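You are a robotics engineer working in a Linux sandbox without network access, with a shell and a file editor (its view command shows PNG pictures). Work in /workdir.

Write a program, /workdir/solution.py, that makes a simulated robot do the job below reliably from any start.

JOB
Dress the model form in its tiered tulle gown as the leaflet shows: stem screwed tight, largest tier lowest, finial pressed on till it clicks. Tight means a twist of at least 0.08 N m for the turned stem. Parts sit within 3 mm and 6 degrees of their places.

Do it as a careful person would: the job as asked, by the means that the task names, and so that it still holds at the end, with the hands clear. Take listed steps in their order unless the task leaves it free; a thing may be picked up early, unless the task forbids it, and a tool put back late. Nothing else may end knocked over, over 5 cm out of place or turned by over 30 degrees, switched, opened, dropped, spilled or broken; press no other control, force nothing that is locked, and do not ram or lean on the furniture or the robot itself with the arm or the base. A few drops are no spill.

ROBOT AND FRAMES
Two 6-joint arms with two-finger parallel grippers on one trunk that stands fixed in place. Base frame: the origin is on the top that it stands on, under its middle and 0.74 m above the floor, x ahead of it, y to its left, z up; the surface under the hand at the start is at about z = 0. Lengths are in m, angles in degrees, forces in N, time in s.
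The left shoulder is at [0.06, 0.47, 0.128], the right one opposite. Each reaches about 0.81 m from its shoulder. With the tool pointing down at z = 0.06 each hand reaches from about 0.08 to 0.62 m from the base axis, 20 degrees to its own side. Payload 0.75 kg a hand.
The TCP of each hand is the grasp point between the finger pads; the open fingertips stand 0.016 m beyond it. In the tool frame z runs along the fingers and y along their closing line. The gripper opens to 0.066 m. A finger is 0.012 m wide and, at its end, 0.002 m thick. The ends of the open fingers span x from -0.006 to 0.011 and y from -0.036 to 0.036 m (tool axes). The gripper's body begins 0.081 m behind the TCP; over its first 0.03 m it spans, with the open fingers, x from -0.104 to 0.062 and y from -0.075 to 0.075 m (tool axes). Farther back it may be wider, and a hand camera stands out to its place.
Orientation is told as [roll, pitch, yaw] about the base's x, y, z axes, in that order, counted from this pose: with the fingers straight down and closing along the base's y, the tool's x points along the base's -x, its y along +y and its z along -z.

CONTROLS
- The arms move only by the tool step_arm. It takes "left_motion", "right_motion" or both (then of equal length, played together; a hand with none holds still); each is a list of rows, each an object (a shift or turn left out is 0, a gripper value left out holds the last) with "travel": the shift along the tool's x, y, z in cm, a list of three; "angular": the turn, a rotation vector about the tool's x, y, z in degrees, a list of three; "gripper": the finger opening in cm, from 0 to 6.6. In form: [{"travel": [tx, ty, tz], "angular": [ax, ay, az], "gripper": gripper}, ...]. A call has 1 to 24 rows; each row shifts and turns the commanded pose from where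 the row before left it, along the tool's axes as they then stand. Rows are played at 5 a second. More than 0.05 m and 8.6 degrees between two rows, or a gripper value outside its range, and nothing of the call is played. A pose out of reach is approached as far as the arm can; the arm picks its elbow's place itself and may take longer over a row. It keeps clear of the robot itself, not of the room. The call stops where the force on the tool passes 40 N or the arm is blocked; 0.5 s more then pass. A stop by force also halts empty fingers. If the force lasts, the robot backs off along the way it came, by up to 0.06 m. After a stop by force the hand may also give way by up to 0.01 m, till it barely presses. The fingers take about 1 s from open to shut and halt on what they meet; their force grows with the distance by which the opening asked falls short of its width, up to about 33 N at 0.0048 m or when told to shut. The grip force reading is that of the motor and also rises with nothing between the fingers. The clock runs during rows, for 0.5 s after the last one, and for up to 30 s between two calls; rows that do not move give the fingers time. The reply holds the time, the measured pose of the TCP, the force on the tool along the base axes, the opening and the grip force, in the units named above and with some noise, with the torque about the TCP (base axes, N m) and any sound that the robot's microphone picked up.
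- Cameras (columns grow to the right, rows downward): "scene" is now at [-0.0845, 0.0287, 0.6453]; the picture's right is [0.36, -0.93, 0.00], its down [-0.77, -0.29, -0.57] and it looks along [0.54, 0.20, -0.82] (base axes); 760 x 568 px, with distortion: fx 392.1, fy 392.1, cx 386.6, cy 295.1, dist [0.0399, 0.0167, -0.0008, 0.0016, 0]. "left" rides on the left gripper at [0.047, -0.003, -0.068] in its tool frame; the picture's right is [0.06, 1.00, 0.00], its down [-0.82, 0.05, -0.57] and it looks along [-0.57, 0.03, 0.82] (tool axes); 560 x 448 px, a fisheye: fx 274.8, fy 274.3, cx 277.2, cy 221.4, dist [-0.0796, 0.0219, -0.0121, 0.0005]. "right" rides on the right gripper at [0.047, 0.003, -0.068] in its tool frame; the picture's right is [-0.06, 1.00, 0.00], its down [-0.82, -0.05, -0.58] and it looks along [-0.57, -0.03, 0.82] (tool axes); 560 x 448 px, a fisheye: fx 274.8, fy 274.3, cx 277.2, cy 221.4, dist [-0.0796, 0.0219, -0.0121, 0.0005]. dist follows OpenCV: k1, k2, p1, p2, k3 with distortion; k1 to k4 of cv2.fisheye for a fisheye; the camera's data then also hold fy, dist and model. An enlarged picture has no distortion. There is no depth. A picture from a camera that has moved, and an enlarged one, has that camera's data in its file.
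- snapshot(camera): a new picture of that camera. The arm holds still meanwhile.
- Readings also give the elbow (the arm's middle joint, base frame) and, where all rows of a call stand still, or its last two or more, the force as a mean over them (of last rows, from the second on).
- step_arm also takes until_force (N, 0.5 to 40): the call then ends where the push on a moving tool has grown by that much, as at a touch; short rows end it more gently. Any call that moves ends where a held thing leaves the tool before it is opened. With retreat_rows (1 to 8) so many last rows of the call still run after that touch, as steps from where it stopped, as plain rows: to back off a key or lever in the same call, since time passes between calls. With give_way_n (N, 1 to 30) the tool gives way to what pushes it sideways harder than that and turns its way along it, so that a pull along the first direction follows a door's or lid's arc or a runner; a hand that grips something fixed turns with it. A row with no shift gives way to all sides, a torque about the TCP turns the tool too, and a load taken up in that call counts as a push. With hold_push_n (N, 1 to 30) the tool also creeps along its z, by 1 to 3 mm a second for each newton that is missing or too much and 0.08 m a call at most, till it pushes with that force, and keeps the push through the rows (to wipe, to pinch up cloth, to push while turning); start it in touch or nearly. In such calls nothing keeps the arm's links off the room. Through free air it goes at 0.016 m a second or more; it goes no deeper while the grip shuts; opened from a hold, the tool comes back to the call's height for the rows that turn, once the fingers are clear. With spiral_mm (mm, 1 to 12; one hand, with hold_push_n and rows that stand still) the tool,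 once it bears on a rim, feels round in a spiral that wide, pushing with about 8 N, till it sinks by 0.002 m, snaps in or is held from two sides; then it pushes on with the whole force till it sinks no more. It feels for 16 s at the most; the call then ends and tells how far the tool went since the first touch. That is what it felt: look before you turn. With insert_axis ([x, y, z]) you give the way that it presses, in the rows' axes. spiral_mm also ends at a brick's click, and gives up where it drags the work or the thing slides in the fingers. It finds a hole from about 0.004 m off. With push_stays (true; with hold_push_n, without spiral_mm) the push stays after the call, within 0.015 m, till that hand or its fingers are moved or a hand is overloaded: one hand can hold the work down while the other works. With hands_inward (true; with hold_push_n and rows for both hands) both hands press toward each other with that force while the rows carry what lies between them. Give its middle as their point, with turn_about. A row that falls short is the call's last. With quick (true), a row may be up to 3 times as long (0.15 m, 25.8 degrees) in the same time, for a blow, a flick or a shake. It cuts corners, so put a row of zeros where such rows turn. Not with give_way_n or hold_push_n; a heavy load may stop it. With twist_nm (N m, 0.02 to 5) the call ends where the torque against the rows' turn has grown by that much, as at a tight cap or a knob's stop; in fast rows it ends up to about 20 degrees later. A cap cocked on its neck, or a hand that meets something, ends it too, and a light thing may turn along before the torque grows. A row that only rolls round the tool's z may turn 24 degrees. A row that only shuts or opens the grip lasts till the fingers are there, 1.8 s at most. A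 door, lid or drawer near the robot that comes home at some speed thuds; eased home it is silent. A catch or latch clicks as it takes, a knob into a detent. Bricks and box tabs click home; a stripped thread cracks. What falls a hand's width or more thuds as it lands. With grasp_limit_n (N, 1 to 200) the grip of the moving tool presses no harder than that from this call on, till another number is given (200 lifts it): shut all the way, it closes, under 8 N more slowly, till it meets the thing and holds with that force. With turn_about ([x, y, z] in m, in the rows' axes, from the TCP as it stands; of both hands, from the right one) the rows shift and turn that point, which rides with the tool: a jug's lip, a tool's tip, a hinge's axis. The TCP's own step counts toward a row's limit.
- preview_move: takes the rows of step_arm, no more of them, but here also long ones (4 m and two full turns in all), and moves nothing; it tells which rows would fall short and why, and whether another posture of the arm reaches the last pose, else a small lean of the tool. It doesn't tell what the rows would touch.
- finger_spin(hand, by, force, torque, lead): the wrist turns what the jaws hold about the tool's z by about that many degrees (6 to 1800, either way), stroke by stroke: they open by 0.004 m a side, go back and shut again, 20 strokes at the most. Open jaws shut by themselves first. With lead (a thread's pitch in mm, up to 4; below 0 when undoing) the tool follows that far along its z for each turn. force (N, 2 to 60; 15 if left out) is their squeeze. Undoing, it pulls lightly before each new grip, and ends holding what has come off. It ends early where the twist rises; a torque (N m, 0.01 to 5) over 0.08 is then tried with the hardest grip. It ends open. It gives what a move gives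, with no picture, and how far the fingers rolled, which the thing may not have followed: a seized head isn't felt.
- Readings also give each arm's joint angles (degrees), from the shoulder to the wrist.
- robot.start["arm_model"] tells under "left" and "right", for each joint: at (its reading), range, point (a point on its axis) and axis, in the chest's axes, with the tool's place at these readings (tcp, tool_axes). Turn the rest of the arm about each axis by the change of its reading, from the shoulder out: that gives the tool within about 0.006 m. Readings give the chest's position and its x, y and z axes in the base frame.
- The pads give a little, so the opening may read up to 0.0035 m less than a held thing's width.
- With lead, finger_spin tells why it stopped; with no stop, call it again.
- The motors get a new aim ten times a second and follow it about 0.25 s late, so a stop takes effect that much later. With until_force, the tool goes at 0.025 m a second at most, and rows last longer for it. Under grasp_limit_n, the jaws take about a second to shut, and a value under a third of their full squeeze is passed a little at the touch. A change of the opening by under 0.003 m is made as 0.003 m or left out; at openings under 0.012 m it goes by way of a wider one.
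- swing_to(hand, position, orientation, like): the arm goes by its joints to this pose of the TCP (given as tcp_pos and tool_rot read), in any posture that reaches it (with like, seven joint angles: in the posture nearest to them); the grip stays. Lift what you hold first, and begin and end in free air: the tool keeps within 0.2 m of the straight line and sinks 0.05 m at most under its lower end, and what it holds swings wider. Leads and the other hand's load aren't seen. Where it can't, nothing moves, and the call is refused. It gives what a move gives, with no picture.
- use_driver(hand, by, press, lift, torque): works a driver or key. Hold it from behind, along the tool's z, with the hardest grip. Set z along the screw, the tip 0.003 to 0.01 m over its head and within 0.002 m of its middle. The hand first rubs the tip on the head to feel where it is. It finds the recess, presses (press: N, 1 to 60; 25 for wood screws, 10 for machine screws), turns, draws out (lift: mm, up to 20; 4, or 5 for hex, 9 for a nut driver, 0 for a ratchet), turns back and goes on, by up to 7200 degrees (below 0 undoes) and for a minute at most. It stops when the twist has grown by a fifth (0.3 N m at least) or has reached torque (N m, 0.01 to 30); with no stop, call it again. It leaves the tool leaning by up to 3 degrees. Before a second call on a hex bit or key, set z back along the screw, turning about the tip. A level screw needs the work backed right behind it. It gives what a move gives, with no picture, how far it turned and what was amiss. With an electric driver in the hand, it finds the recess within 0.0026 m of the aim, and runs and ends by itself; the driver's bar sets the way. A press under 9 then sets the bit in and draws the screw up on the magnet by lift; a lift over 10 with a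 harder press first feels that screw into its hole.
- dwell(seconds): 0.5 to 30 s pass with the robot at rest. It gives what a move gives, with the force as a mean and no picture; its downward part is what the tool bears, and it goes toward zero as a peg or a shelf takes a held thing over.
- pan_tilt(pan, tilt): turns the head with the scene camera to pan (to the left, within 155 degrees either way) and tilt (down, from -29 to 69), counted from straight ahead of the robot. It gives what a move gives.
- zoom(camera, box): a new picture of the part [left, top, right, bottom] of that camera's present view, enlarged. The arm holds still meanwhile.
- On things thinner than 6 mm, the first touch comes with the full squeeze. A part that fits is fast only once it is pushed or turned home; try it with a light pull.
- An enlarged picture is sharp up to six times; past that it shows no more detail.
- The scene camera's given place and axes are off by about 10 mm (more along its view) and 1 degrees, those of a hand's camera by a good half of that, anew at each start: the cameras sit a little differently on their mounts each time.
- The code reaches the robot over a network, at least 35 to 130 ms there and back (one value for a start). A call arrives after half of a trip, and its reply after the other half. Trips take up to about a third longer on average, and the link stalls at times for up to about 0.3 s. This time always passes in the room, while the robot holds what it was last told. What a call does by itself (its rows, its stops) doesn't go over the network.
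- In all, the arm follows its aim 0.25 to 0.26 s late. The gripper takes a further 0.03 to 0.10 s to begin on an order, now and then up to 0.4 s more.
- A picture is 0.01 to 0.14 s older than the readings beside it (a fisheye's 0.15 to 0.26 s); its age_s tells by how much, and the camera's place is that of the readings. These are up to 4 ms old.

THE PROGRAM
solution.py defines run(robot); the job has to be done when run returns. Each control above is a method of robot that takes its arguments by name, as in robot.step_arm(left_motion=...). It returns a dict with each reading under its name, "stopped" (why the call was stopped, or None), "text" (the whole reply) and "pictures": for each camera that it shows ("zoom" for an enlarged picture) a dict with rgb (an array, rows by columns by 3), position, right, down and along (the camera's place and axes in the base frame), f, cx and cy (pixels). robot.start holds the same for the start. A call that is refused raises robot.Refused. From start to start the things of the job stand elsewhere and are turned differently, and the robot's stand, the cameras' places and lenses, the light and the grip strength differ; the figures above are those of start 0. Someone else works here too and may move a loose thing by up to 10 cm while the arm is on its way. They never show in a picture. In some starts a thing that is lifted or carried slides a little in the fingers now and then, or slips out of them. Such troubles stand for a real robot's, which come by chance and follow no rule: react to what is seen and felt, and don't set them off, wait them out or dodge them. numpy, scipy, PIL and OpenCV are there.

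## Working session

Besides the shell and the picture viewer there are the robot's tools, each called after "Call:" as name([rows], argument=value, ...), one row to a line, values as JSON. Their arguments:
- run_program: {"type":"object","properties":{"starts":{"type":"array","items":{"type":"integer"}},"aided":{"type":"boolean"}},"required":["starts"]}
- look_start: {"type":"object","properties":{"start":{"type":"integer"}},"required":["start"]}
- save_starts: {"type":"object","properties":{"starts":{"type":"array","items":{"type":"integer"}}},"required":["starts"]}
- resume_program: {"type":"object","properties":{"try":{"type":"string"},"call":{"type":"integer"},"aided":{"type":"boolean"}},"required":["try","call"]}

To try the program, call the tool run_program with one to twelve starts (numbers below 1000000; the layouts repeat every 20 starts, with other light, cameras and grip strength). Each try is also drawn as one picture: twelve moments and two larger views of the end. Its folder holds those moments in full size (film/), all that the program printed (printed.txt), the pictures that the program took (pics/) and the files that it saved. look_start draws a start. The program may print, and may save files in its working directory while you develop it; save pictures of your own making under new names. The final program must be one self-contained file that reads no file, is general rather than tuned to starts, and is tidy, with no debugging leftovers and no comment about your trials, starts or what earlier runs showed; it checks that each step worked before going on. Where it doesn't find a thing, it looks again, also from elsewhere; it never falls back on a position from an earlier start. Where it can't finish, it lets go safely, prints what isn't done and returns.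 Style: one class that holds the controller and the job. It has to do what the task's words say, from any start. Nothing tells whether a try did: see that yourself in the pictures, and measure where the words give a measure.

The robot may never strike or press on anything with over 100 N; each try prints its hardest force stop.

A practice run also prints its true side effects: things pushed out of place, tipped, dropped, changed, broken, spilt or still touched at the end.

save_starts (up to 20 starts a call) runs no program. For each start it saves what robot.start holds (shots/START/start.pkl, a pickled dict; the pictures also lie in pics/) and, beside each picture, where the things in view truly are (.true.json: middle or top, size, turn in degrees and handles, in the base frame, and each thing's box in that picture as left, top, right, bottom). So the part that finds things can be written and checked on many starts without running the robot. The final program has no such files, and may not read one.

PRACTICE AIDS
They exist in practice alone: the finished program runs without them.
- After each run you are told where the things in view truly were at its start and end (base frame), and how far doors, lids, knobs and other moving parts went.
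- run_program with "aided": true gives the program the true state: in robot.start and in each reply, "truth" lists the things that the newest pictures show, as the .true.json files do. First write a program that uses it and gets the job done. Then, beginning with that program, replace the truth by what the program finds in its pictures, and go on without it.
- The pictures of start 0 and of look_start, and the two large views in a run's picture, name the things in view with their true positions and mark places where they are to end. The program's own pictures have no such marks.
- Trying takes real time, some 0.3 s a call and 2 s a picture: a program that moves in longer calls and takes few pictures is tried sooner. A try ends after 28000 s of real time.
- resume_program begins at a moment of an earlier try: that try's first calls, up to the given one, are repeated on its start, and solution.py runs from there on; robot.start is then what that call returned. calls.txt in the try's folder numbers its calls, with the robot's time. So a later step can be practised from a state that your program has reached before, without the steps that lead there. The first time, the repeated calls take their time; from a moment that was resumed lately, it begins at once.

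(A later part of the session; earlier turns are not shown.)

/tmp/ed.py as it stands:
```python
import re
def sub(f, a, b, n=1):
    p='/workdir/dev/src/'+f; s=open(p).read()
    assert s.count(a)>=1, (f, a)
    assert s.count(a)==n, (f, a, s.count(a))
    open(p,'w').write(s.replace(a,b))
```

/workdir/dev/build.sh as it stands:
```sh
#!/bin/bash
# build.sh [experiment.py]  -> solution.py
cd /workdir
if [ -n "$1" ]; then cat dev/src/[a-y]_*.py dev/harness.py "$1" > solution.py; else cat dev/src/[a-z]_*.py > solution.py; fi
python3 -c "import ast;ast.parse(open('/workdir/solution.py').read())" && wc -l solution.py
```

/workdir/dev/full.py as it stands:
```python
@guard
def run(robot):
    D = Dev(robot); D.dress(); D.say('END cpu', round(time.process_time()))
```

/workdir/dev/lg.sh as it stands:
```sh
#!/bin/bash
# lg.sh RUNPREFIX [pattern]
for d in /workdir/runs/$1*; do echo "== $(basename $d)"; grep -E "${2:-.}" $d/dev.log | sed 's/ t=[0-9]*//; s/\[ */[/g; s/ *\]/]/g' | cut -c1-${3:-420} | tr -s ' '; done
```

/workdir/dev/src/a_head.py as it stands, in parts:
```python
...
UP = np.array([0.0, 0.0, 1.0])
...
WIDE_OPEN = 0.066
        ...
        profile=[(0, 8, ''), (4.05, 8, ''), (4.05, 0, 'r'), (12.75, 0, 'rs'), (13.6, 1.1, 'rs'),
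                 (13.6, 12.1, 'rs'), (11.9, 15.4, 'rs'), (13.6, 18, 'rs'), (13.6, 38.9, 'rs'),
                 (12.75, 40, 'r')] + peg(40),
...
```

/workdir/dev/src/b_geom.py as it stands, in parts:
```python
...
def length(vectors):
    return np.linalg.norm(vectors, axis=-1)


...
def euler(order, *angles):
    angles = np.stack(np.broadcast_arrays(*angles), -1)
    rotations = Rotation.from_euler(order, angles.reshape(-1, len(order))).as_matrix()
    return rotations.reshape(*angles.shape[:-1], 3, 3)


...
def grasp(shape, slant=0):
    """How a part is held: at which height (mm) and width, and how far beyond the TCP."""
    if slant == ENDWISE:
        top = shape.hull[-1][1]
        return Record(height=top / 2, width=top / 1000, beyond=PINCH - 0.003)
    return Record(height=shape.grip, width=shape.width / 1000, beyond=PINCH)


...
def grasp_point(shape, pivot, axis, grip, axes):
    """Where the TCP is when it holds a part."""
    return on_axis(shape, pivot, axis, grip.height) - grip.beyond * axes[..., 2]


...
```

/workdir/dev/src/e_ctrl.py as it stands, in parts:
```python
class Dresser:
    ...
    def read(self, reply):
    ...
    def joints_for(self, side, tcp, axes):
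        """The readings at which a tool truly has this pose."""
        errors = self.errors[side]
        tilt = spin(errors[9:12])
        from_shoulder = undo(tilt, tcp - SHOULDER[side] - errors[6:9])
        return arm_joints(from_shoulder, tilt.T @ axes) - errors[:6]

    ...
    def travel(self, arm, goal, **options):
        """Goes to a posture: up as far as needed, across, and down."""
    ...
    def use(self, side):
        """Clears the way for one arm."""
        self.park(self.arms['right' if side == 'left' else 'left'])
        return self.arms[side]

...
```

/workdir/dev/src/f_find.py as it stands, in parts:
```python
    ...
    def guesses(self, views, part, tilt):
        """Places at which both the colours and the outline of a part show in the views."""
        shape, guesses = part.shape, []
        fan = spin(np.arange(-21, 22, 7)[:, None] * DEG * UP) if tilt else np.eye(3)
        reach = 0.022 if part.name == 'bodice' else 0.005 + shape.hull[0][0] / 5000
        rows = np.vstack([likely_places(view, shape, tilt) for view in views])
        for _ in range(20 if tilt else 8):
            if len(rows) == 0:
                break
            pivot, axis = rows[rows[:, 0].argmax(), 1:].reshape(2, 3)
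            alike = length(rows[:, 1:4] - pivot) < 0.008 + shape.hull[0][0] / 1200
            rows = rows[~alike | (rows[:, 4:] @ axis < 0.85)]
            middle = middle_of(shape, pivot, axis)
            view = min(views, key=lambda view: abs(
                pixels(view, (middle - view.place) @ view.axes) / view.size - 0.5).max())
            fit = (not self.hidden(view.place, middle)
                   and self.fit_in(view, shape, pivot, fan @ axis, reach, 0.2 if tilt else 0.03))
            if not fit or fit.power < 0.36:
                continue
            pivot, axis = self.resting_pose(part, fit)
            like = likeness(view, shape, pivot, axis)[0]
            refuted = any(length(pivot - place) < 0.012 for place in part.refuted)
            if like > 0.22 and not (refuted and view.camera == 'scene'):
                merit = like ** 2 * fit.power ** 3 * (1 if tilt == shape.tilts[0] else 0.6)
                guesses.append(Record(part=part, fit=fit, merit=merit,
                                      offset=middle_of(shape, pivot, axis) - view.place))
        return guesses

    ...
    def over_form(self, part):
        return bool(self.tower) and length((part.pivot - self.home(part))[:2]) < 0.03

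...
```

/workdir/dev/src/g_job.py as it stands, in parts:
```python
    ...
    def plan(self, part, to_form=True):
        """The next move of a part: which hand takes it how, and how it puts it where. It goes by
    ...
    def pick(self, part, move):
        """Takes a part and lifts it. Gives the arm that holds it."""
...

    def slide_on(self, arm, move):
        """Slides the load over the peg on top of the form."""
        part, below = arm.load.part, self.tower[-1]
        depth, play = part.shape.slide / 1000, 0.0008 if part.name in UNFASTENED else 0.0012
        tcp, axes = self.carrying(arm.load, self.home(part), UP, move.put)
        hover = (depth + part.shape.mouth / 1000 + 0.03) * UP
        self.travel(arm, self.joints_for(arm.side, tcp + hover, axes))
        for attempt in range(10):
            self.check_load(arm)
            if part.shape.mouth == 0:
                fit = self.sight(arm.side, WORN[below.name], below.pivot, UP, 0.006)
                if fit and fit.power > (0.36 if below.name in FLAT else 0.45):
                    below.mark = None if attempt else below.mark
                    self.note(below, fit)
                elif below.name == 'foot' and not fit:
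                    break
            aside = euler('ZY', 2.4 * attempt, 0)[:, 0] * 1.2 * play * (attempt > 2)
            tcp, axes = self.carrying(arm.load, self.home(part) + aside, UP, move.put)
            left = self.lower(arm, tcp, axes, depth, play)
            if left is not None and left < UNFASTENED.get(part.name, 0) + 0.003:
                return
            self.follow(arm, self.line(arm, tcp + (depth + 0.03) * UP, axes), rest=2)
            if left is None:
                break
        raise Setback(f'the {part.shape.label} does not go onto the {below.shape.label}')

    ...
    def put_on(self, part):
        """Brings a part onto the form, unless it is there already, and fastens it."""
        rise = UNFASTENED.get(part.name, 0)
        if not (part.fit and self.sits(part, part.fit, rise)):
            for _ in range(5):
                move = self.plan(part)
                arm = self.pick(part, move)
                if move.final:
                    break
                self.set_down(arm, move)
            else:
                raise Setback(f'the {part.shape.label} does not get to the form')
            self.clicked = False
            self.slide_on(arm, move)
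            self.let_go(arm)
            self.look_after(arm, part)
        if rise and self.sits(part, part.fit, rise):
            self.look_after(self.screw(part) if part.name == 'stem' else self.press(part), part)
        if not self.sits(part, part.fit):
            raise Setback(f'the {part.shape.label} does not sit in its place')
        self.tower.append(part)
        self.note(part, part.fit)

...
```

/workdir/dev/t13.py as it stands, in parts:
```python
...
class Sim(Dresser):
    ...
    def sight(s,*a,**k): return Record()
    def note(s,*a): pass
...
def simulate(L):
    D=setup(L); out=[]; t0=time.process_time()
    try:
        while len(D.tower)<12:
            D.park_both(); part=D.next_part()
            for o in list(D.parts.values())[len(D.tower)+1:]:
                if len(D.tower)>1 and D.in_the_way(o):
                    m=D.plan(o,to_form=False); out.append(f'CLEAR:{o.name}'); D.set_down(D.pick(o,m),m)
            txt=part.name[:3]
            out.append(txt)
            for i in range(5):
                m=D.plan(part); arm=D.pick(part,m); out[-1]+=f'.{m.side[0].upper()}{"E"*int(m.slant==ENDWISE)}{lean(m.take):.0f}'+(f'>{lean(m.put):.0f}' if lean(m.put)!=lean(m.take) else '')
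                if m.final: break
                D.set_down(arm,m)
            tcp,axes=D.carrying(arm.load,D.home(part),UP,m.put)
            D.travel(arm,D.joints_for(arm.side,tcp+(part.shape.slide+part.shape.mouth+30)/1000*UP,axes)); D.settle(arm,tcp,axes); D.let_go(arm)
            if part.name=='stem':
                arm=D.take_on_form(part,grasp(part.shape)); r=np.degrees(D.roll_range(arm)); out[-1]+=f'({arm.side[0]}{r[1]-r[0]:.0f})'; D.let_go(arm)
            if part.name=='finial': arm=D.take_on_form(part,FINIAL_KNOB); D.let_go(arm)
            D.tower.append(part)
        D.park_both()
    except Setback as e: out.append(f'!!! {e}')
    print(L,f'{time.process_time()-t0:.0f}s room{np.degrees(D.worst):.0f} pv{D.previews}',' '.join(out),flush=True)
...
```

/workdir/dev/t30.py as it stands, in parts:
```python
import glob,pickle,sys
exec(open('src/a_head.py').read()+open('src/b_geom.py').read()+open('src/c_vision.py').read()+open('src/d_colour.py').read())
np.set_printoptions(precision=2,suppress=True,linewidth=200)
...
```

View /workdir/view/m.png

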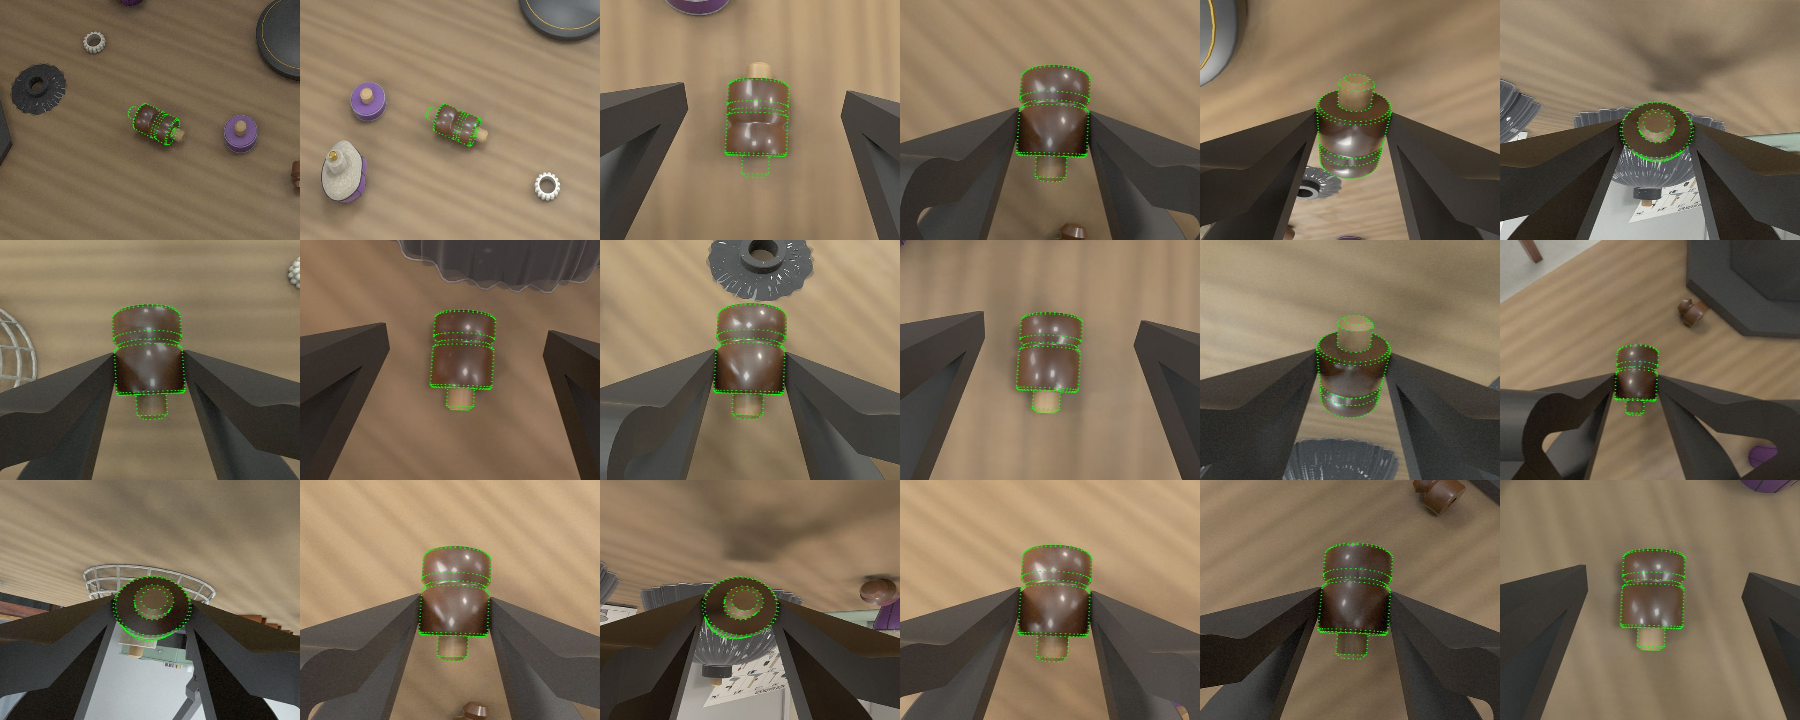

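```bash
cd /workdir/dev; cat > /tmp/e51.py <<'EOF'
exec(open('/tmp/ed.py').read())
sub('a_head.py', "(13.6, 12.1, 'rs'), (11.9, 15.4, 'rs'), (13.6, 18, 'rs'), (13.6, 38.9, 'rs'),", "(13.6, 12.1, 's'), (11.9, 15.4, 'rs'), (13.6, 18, 's'), (13.6, 38.9, 'rs'),")
sub('f_find.py', "length(pivot - place) < 0.012 for place", "length(pivot - place) < 0.02 for place")
sub('g_job.py', '''    def slide_on(self, arm, move):
''', '''    def measure_peg(self, part, move):
        """Has the hand that is to fetch a part look at the peg first, as the part will hide it."""
        arm, below = self.use(move.side), self.tower[-1]
        tcp = grasp_point(part.shape, move.pivot, UP, grasp(part.shape), move.put)
        self.travel(arm, self.joints_for(arm.side, tcp + 0.04 * UP, move.put), grip=WIDE_OPEN)
        fit = self.sight(arm.side, below.shape, below.pivot, UP, 0.012)
        if fit:
            below.mark = None
            self.note(below, fit)

    def slide_on(self, arm, move):
''')
sub('g_job.py', '''                move = self.plan(part)
                arm = self.pick(part, move)
''', '''                move = self.plan(part)
                if move.final and part.shape.mouth and not self.over_form(part):
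                    self.measure_peg(part, move)
                arm = self.pick(part, move)
''')
sub('g_job.py', "[:, 0] * 1.2 * play * (attempt > 2)", "[:, 0] * 0.7 * play * attempt ** 0.5 * (attempt > 2)")
EOF
python3 /tmp/e51.py; awk 'length>100' src/*.py; ./lg.sh 044_start129 'MOVE|PRINT|PRESS|DONE|picked|fit .* (sash|ruff|choker|finial|bodice)|NOTE|LOWER' 250 | sed -n '/DONE medium/,$p' | grep -B6 -A8 "does not reach"
```

```text
            aside = euler('ZY', 2.4 * attempt, 0)[:, 0] * 0.7 * play * attempt ** 0.5 * (attempt > 2)
[748] fit right choker r15 pw 0.68 at [284.6 -155.9 4.9] mv [0.6 0.9 0.9] tilt 0.2 dt 0.2
[756] fit right choker r8 pw 0.57 at [284.8 -156.5 30.4] mv [0.7 0.3 0.7] tilt 0.8 dt 0.5
[756] picked load [-0.8 -0.3 15.4] F [0.07 -0.08 -2.09] w 22.8 ff 19.3
[759] fit right choker r8 pw 0.47 at [327.4 37.2 293.6] mv [0.1 -0.1 -0.1] tilt 11.8 dt 12.1
[760] fit right ruff r6 pw 0.54 at [327.5 37.6 247.3] mv [0.6 0.6 -0.6] tilt 0.3 dt 0.3
[760] LOWER choker left exc 
[760] PRINT Setback: the right arm does not reach
[761] MOVE choker right from [284. -157. 4.] to [155. 15. 4.] lean -30.0 -30.0 
 [762] step_arm NOTE heard: thud | stopped in row 19 (right hand): the held thing left the tool; the commanded pose is now the measured one
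[762] PRINT Setback: the right arm stopped: stopped in row 19 (right hand): the held thing left the tool; the commanded pose is now the measured one
[770] fit left choker r20 pw 0.41 at [328. 37. 254.8] mv [1.1 0. -0.5] tilt 2.3 dt 2.3
[773] fit right choker r20 pw 0.44 at [328.9 39. 251.9] mv [2. 2. -3.4] tilt 0.9 dt 0.9
[774] fit scene ruff r8 pw 0.49 at [323.7 37.1 250.9] mv [-3.2 0.1 3.] tilt 1.0 dt 1.0
[783] fit scene choker r4 pw 0.68 at [160. 1.1 -0.2] mv [-1. -0.2 -4.2] tilt 0.3 dt 0.3
[783] MOVE choker left from [158. 1. 4.] FORM [327. 37. 255.] lean -20.0 -20.0 
```

```bash
cd /workdir/dev; cat > /tmp/e52.py <<'EOF'
exec(open('/tmp/ed.py').read())
sub('g_job.py', """            aside = euler('ZY', 2.4 * attempt, 0)[:, 0] * 0.7 * play * attempt ** 0.5 * (attempt > 2)
""", """            spiral = 0.7 * play * attempt ** 0.5 if attempt > 2 else 0
            aside = spiral * euler('ZY', 2.4 * attempt, 0)[:, 0]
""")
EOF
python3 /tmp/e52.py; awk 'length>100' src/*.py; sed -i 's/                m=D.plan(part); arm=D.pick(part,m); out/                m=D.plan(part); (m.final and part.shape.mouth and D.measure_peg(part,m)); arm=D.pick(part,m); out/' t13.py; (OMP_NUM_THREADS=1 python3 t13.py 'range(10)' & OMP_NUM_THREADS=1 python3 t13.py 'range(10,20)'; wait) | cut -c1-200; ./build.sh dev/full.py
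```

```text
10 8s room-1 pv112 ste.L-20.L-38>52.L0(l280) cag.L20 lar.L10 lar.L10 med.L30 sma.L-0 sas.L10 bod.L10 ruf.L10 cho.L-0 fin.L-0.L-38>52
0 8s room-2 pv273 ste.L-10.L-38>52.L0(l280) cag.L20 lar.L10 lar.L10 med.L30 sma.L10 sas.L10 bod.L10 ruf.L-0 cho.L-0 fin.L-10.L-38>52
11 7s room-2 pv173 ste.L-38>52.L0(l280) CLEAR:small cag.L10 lar.L10 lar.L10 med.L20 sma.L10 sas.L20 bod.L10 ruf.L-10 cho.L-0 fin.L-10.L-38>52
1 7s room-1 pv151 ste.L-38>52.L0(l280) cag.L-0 lar.L10 lar.L10 med.R30 sma.L-0 sas.L20 bod.L20 ruf.L-0 cho.L-20 fin.L-0.L-38>52
12 7s room-2 pv138 ste.L52>-38.L0(r280) cag.L10 lar.L10 lar.L10 med.R20 sma.L10 sas.L-20 bod.L-2>28.L-30>52 ruf.L-30 cho.L-30 fin.L-38>52
2 9s room-0 pv392 ste.L-0.L-38>52.L0(l280) CLEAR:choker cag.L20 lar.L10 lar.L10 med.R20.L10 sma.L10 sas.L-20 bod.L10 ruf.L-10 cho.L0 fin.L0.L-38>52
13 3s room-2 pv69 ste.L-38>52.L0(l280) cag.L20 lar.L10 lar.L10 med.R30 sma.L10 sas.L-0 bod.L10 ruf.L-10 cho.L-20 fin.L-38>52
14 6s room-2 pv287 ste.L-0.R-38>52.L0(l280) CLEAR:small cag.L10 lar.L10 lar.L10 med.L30 sma.L10 sas.L-0 bod.L10 ruf.L-20 cho.L10 fin.L-38>52
3 8s room-1 pv76 ste.L20.R52>-38.L0(l280) CLEAR:choker cag.R20 lar.L10 lar.L10 med.R30 sma.L10 sas.L-0 bod.L10 ruf.L10 cho.L0 fin.L10.L-38>52
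4 3s room-1 pv35 ste.L-38>52.L0(l280) cag.L10 lar.L10 lar.L10 med.R30 sma.L10 sas.L10 bod.L20 ruf.L10 cho.L10 fin.L-38>52
15 7s room-2 pv52 ste.L20.L52>-38.L0(l280) cag.L10 lar.L10 lar.L10 med.R30 sma.L-0 sas.L10 bod.L10 ruf.L10 cho.L-30 fin.L10.L-38>52
5 6s room-1 pv276 ste.L0.L52>-38.L0(l280) cag.L10 lar.L10 lar.L10 med.R20.L10 sma.L20 sas.L10 bod.L10 ruf.L-0 cho.L-0 fin.L-38>52
6 8s room-2 pv378 ste.L10.R-38>52.L0(l280) cag.R20 lar.L10 lar.L10 med.R30 sma.L-0 sas.L-10 bod.L10 ruf.L10 cho.L10 fin.L-20.L-38>52
16 11s room-2 pv366 ste.LE-10>10.L20.R-38>52.L0(l280) CLEAR:small cag.L20 lar.L10 lar.L10 med.R30 sma.L10 sas.L-0 bod.L10 ruf.L10 cho.L-20 fin.L-0.L-38>52
17 6s room-4 pv229 ste.L52>-38.L0(l280) CLEAR:choker cag.L20 lar.L10 lar.L10 med.R20 sma.L-0 sas.L-30 bod.L10 ruf.L10 cho.L-10 fin.L-10.L-38>52
7 7s room-2 pv415 ste.L-10.L-38>52.L0(r280) cag.R10 lar.L10 lar.L10 med.R10 sma.L20 sas.L10 bod.L20 ruf.L-30 cho.L-30 fin.L-0.L-38>52
18 7s room1 pv45 ste.L0.L52>-38.L0(l280) cag.L20 lar.L10 lar.L10 med.R30 sma.L-0 sas.L-0 bod.L20 ruf.L10 cho.L10 fin.L-0.L-38>52
8 7s room-2 pv591 ste.L-10.L-38>52.L-0(l280) cag.L-10 lar.L10 lar.L10 med.L20 sma.L10 sas.L-0 bod.L-0 ruf.L-10 cho.L-30 fin.L-0.L-38>52
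19 7s room-1 pv254 ste.L-0.L-38>52.L-0(l280) CLEAR:small cag.R20 lar.L10 lar.L10 med.R30 sma.L10 sas.L10 bod.L10 ruf.L10 cho.L-10 fin.L-38>52
9 8s room-2 pv91 ste.L52>-38.L0(l280) cag.L10 lar.L10 lar.L10 med.R20 sma.L10 sas.L10 bod.L20 ruf.L-30 cho.R-30 fin.L-10.L-38>52
1841 solution.py
```

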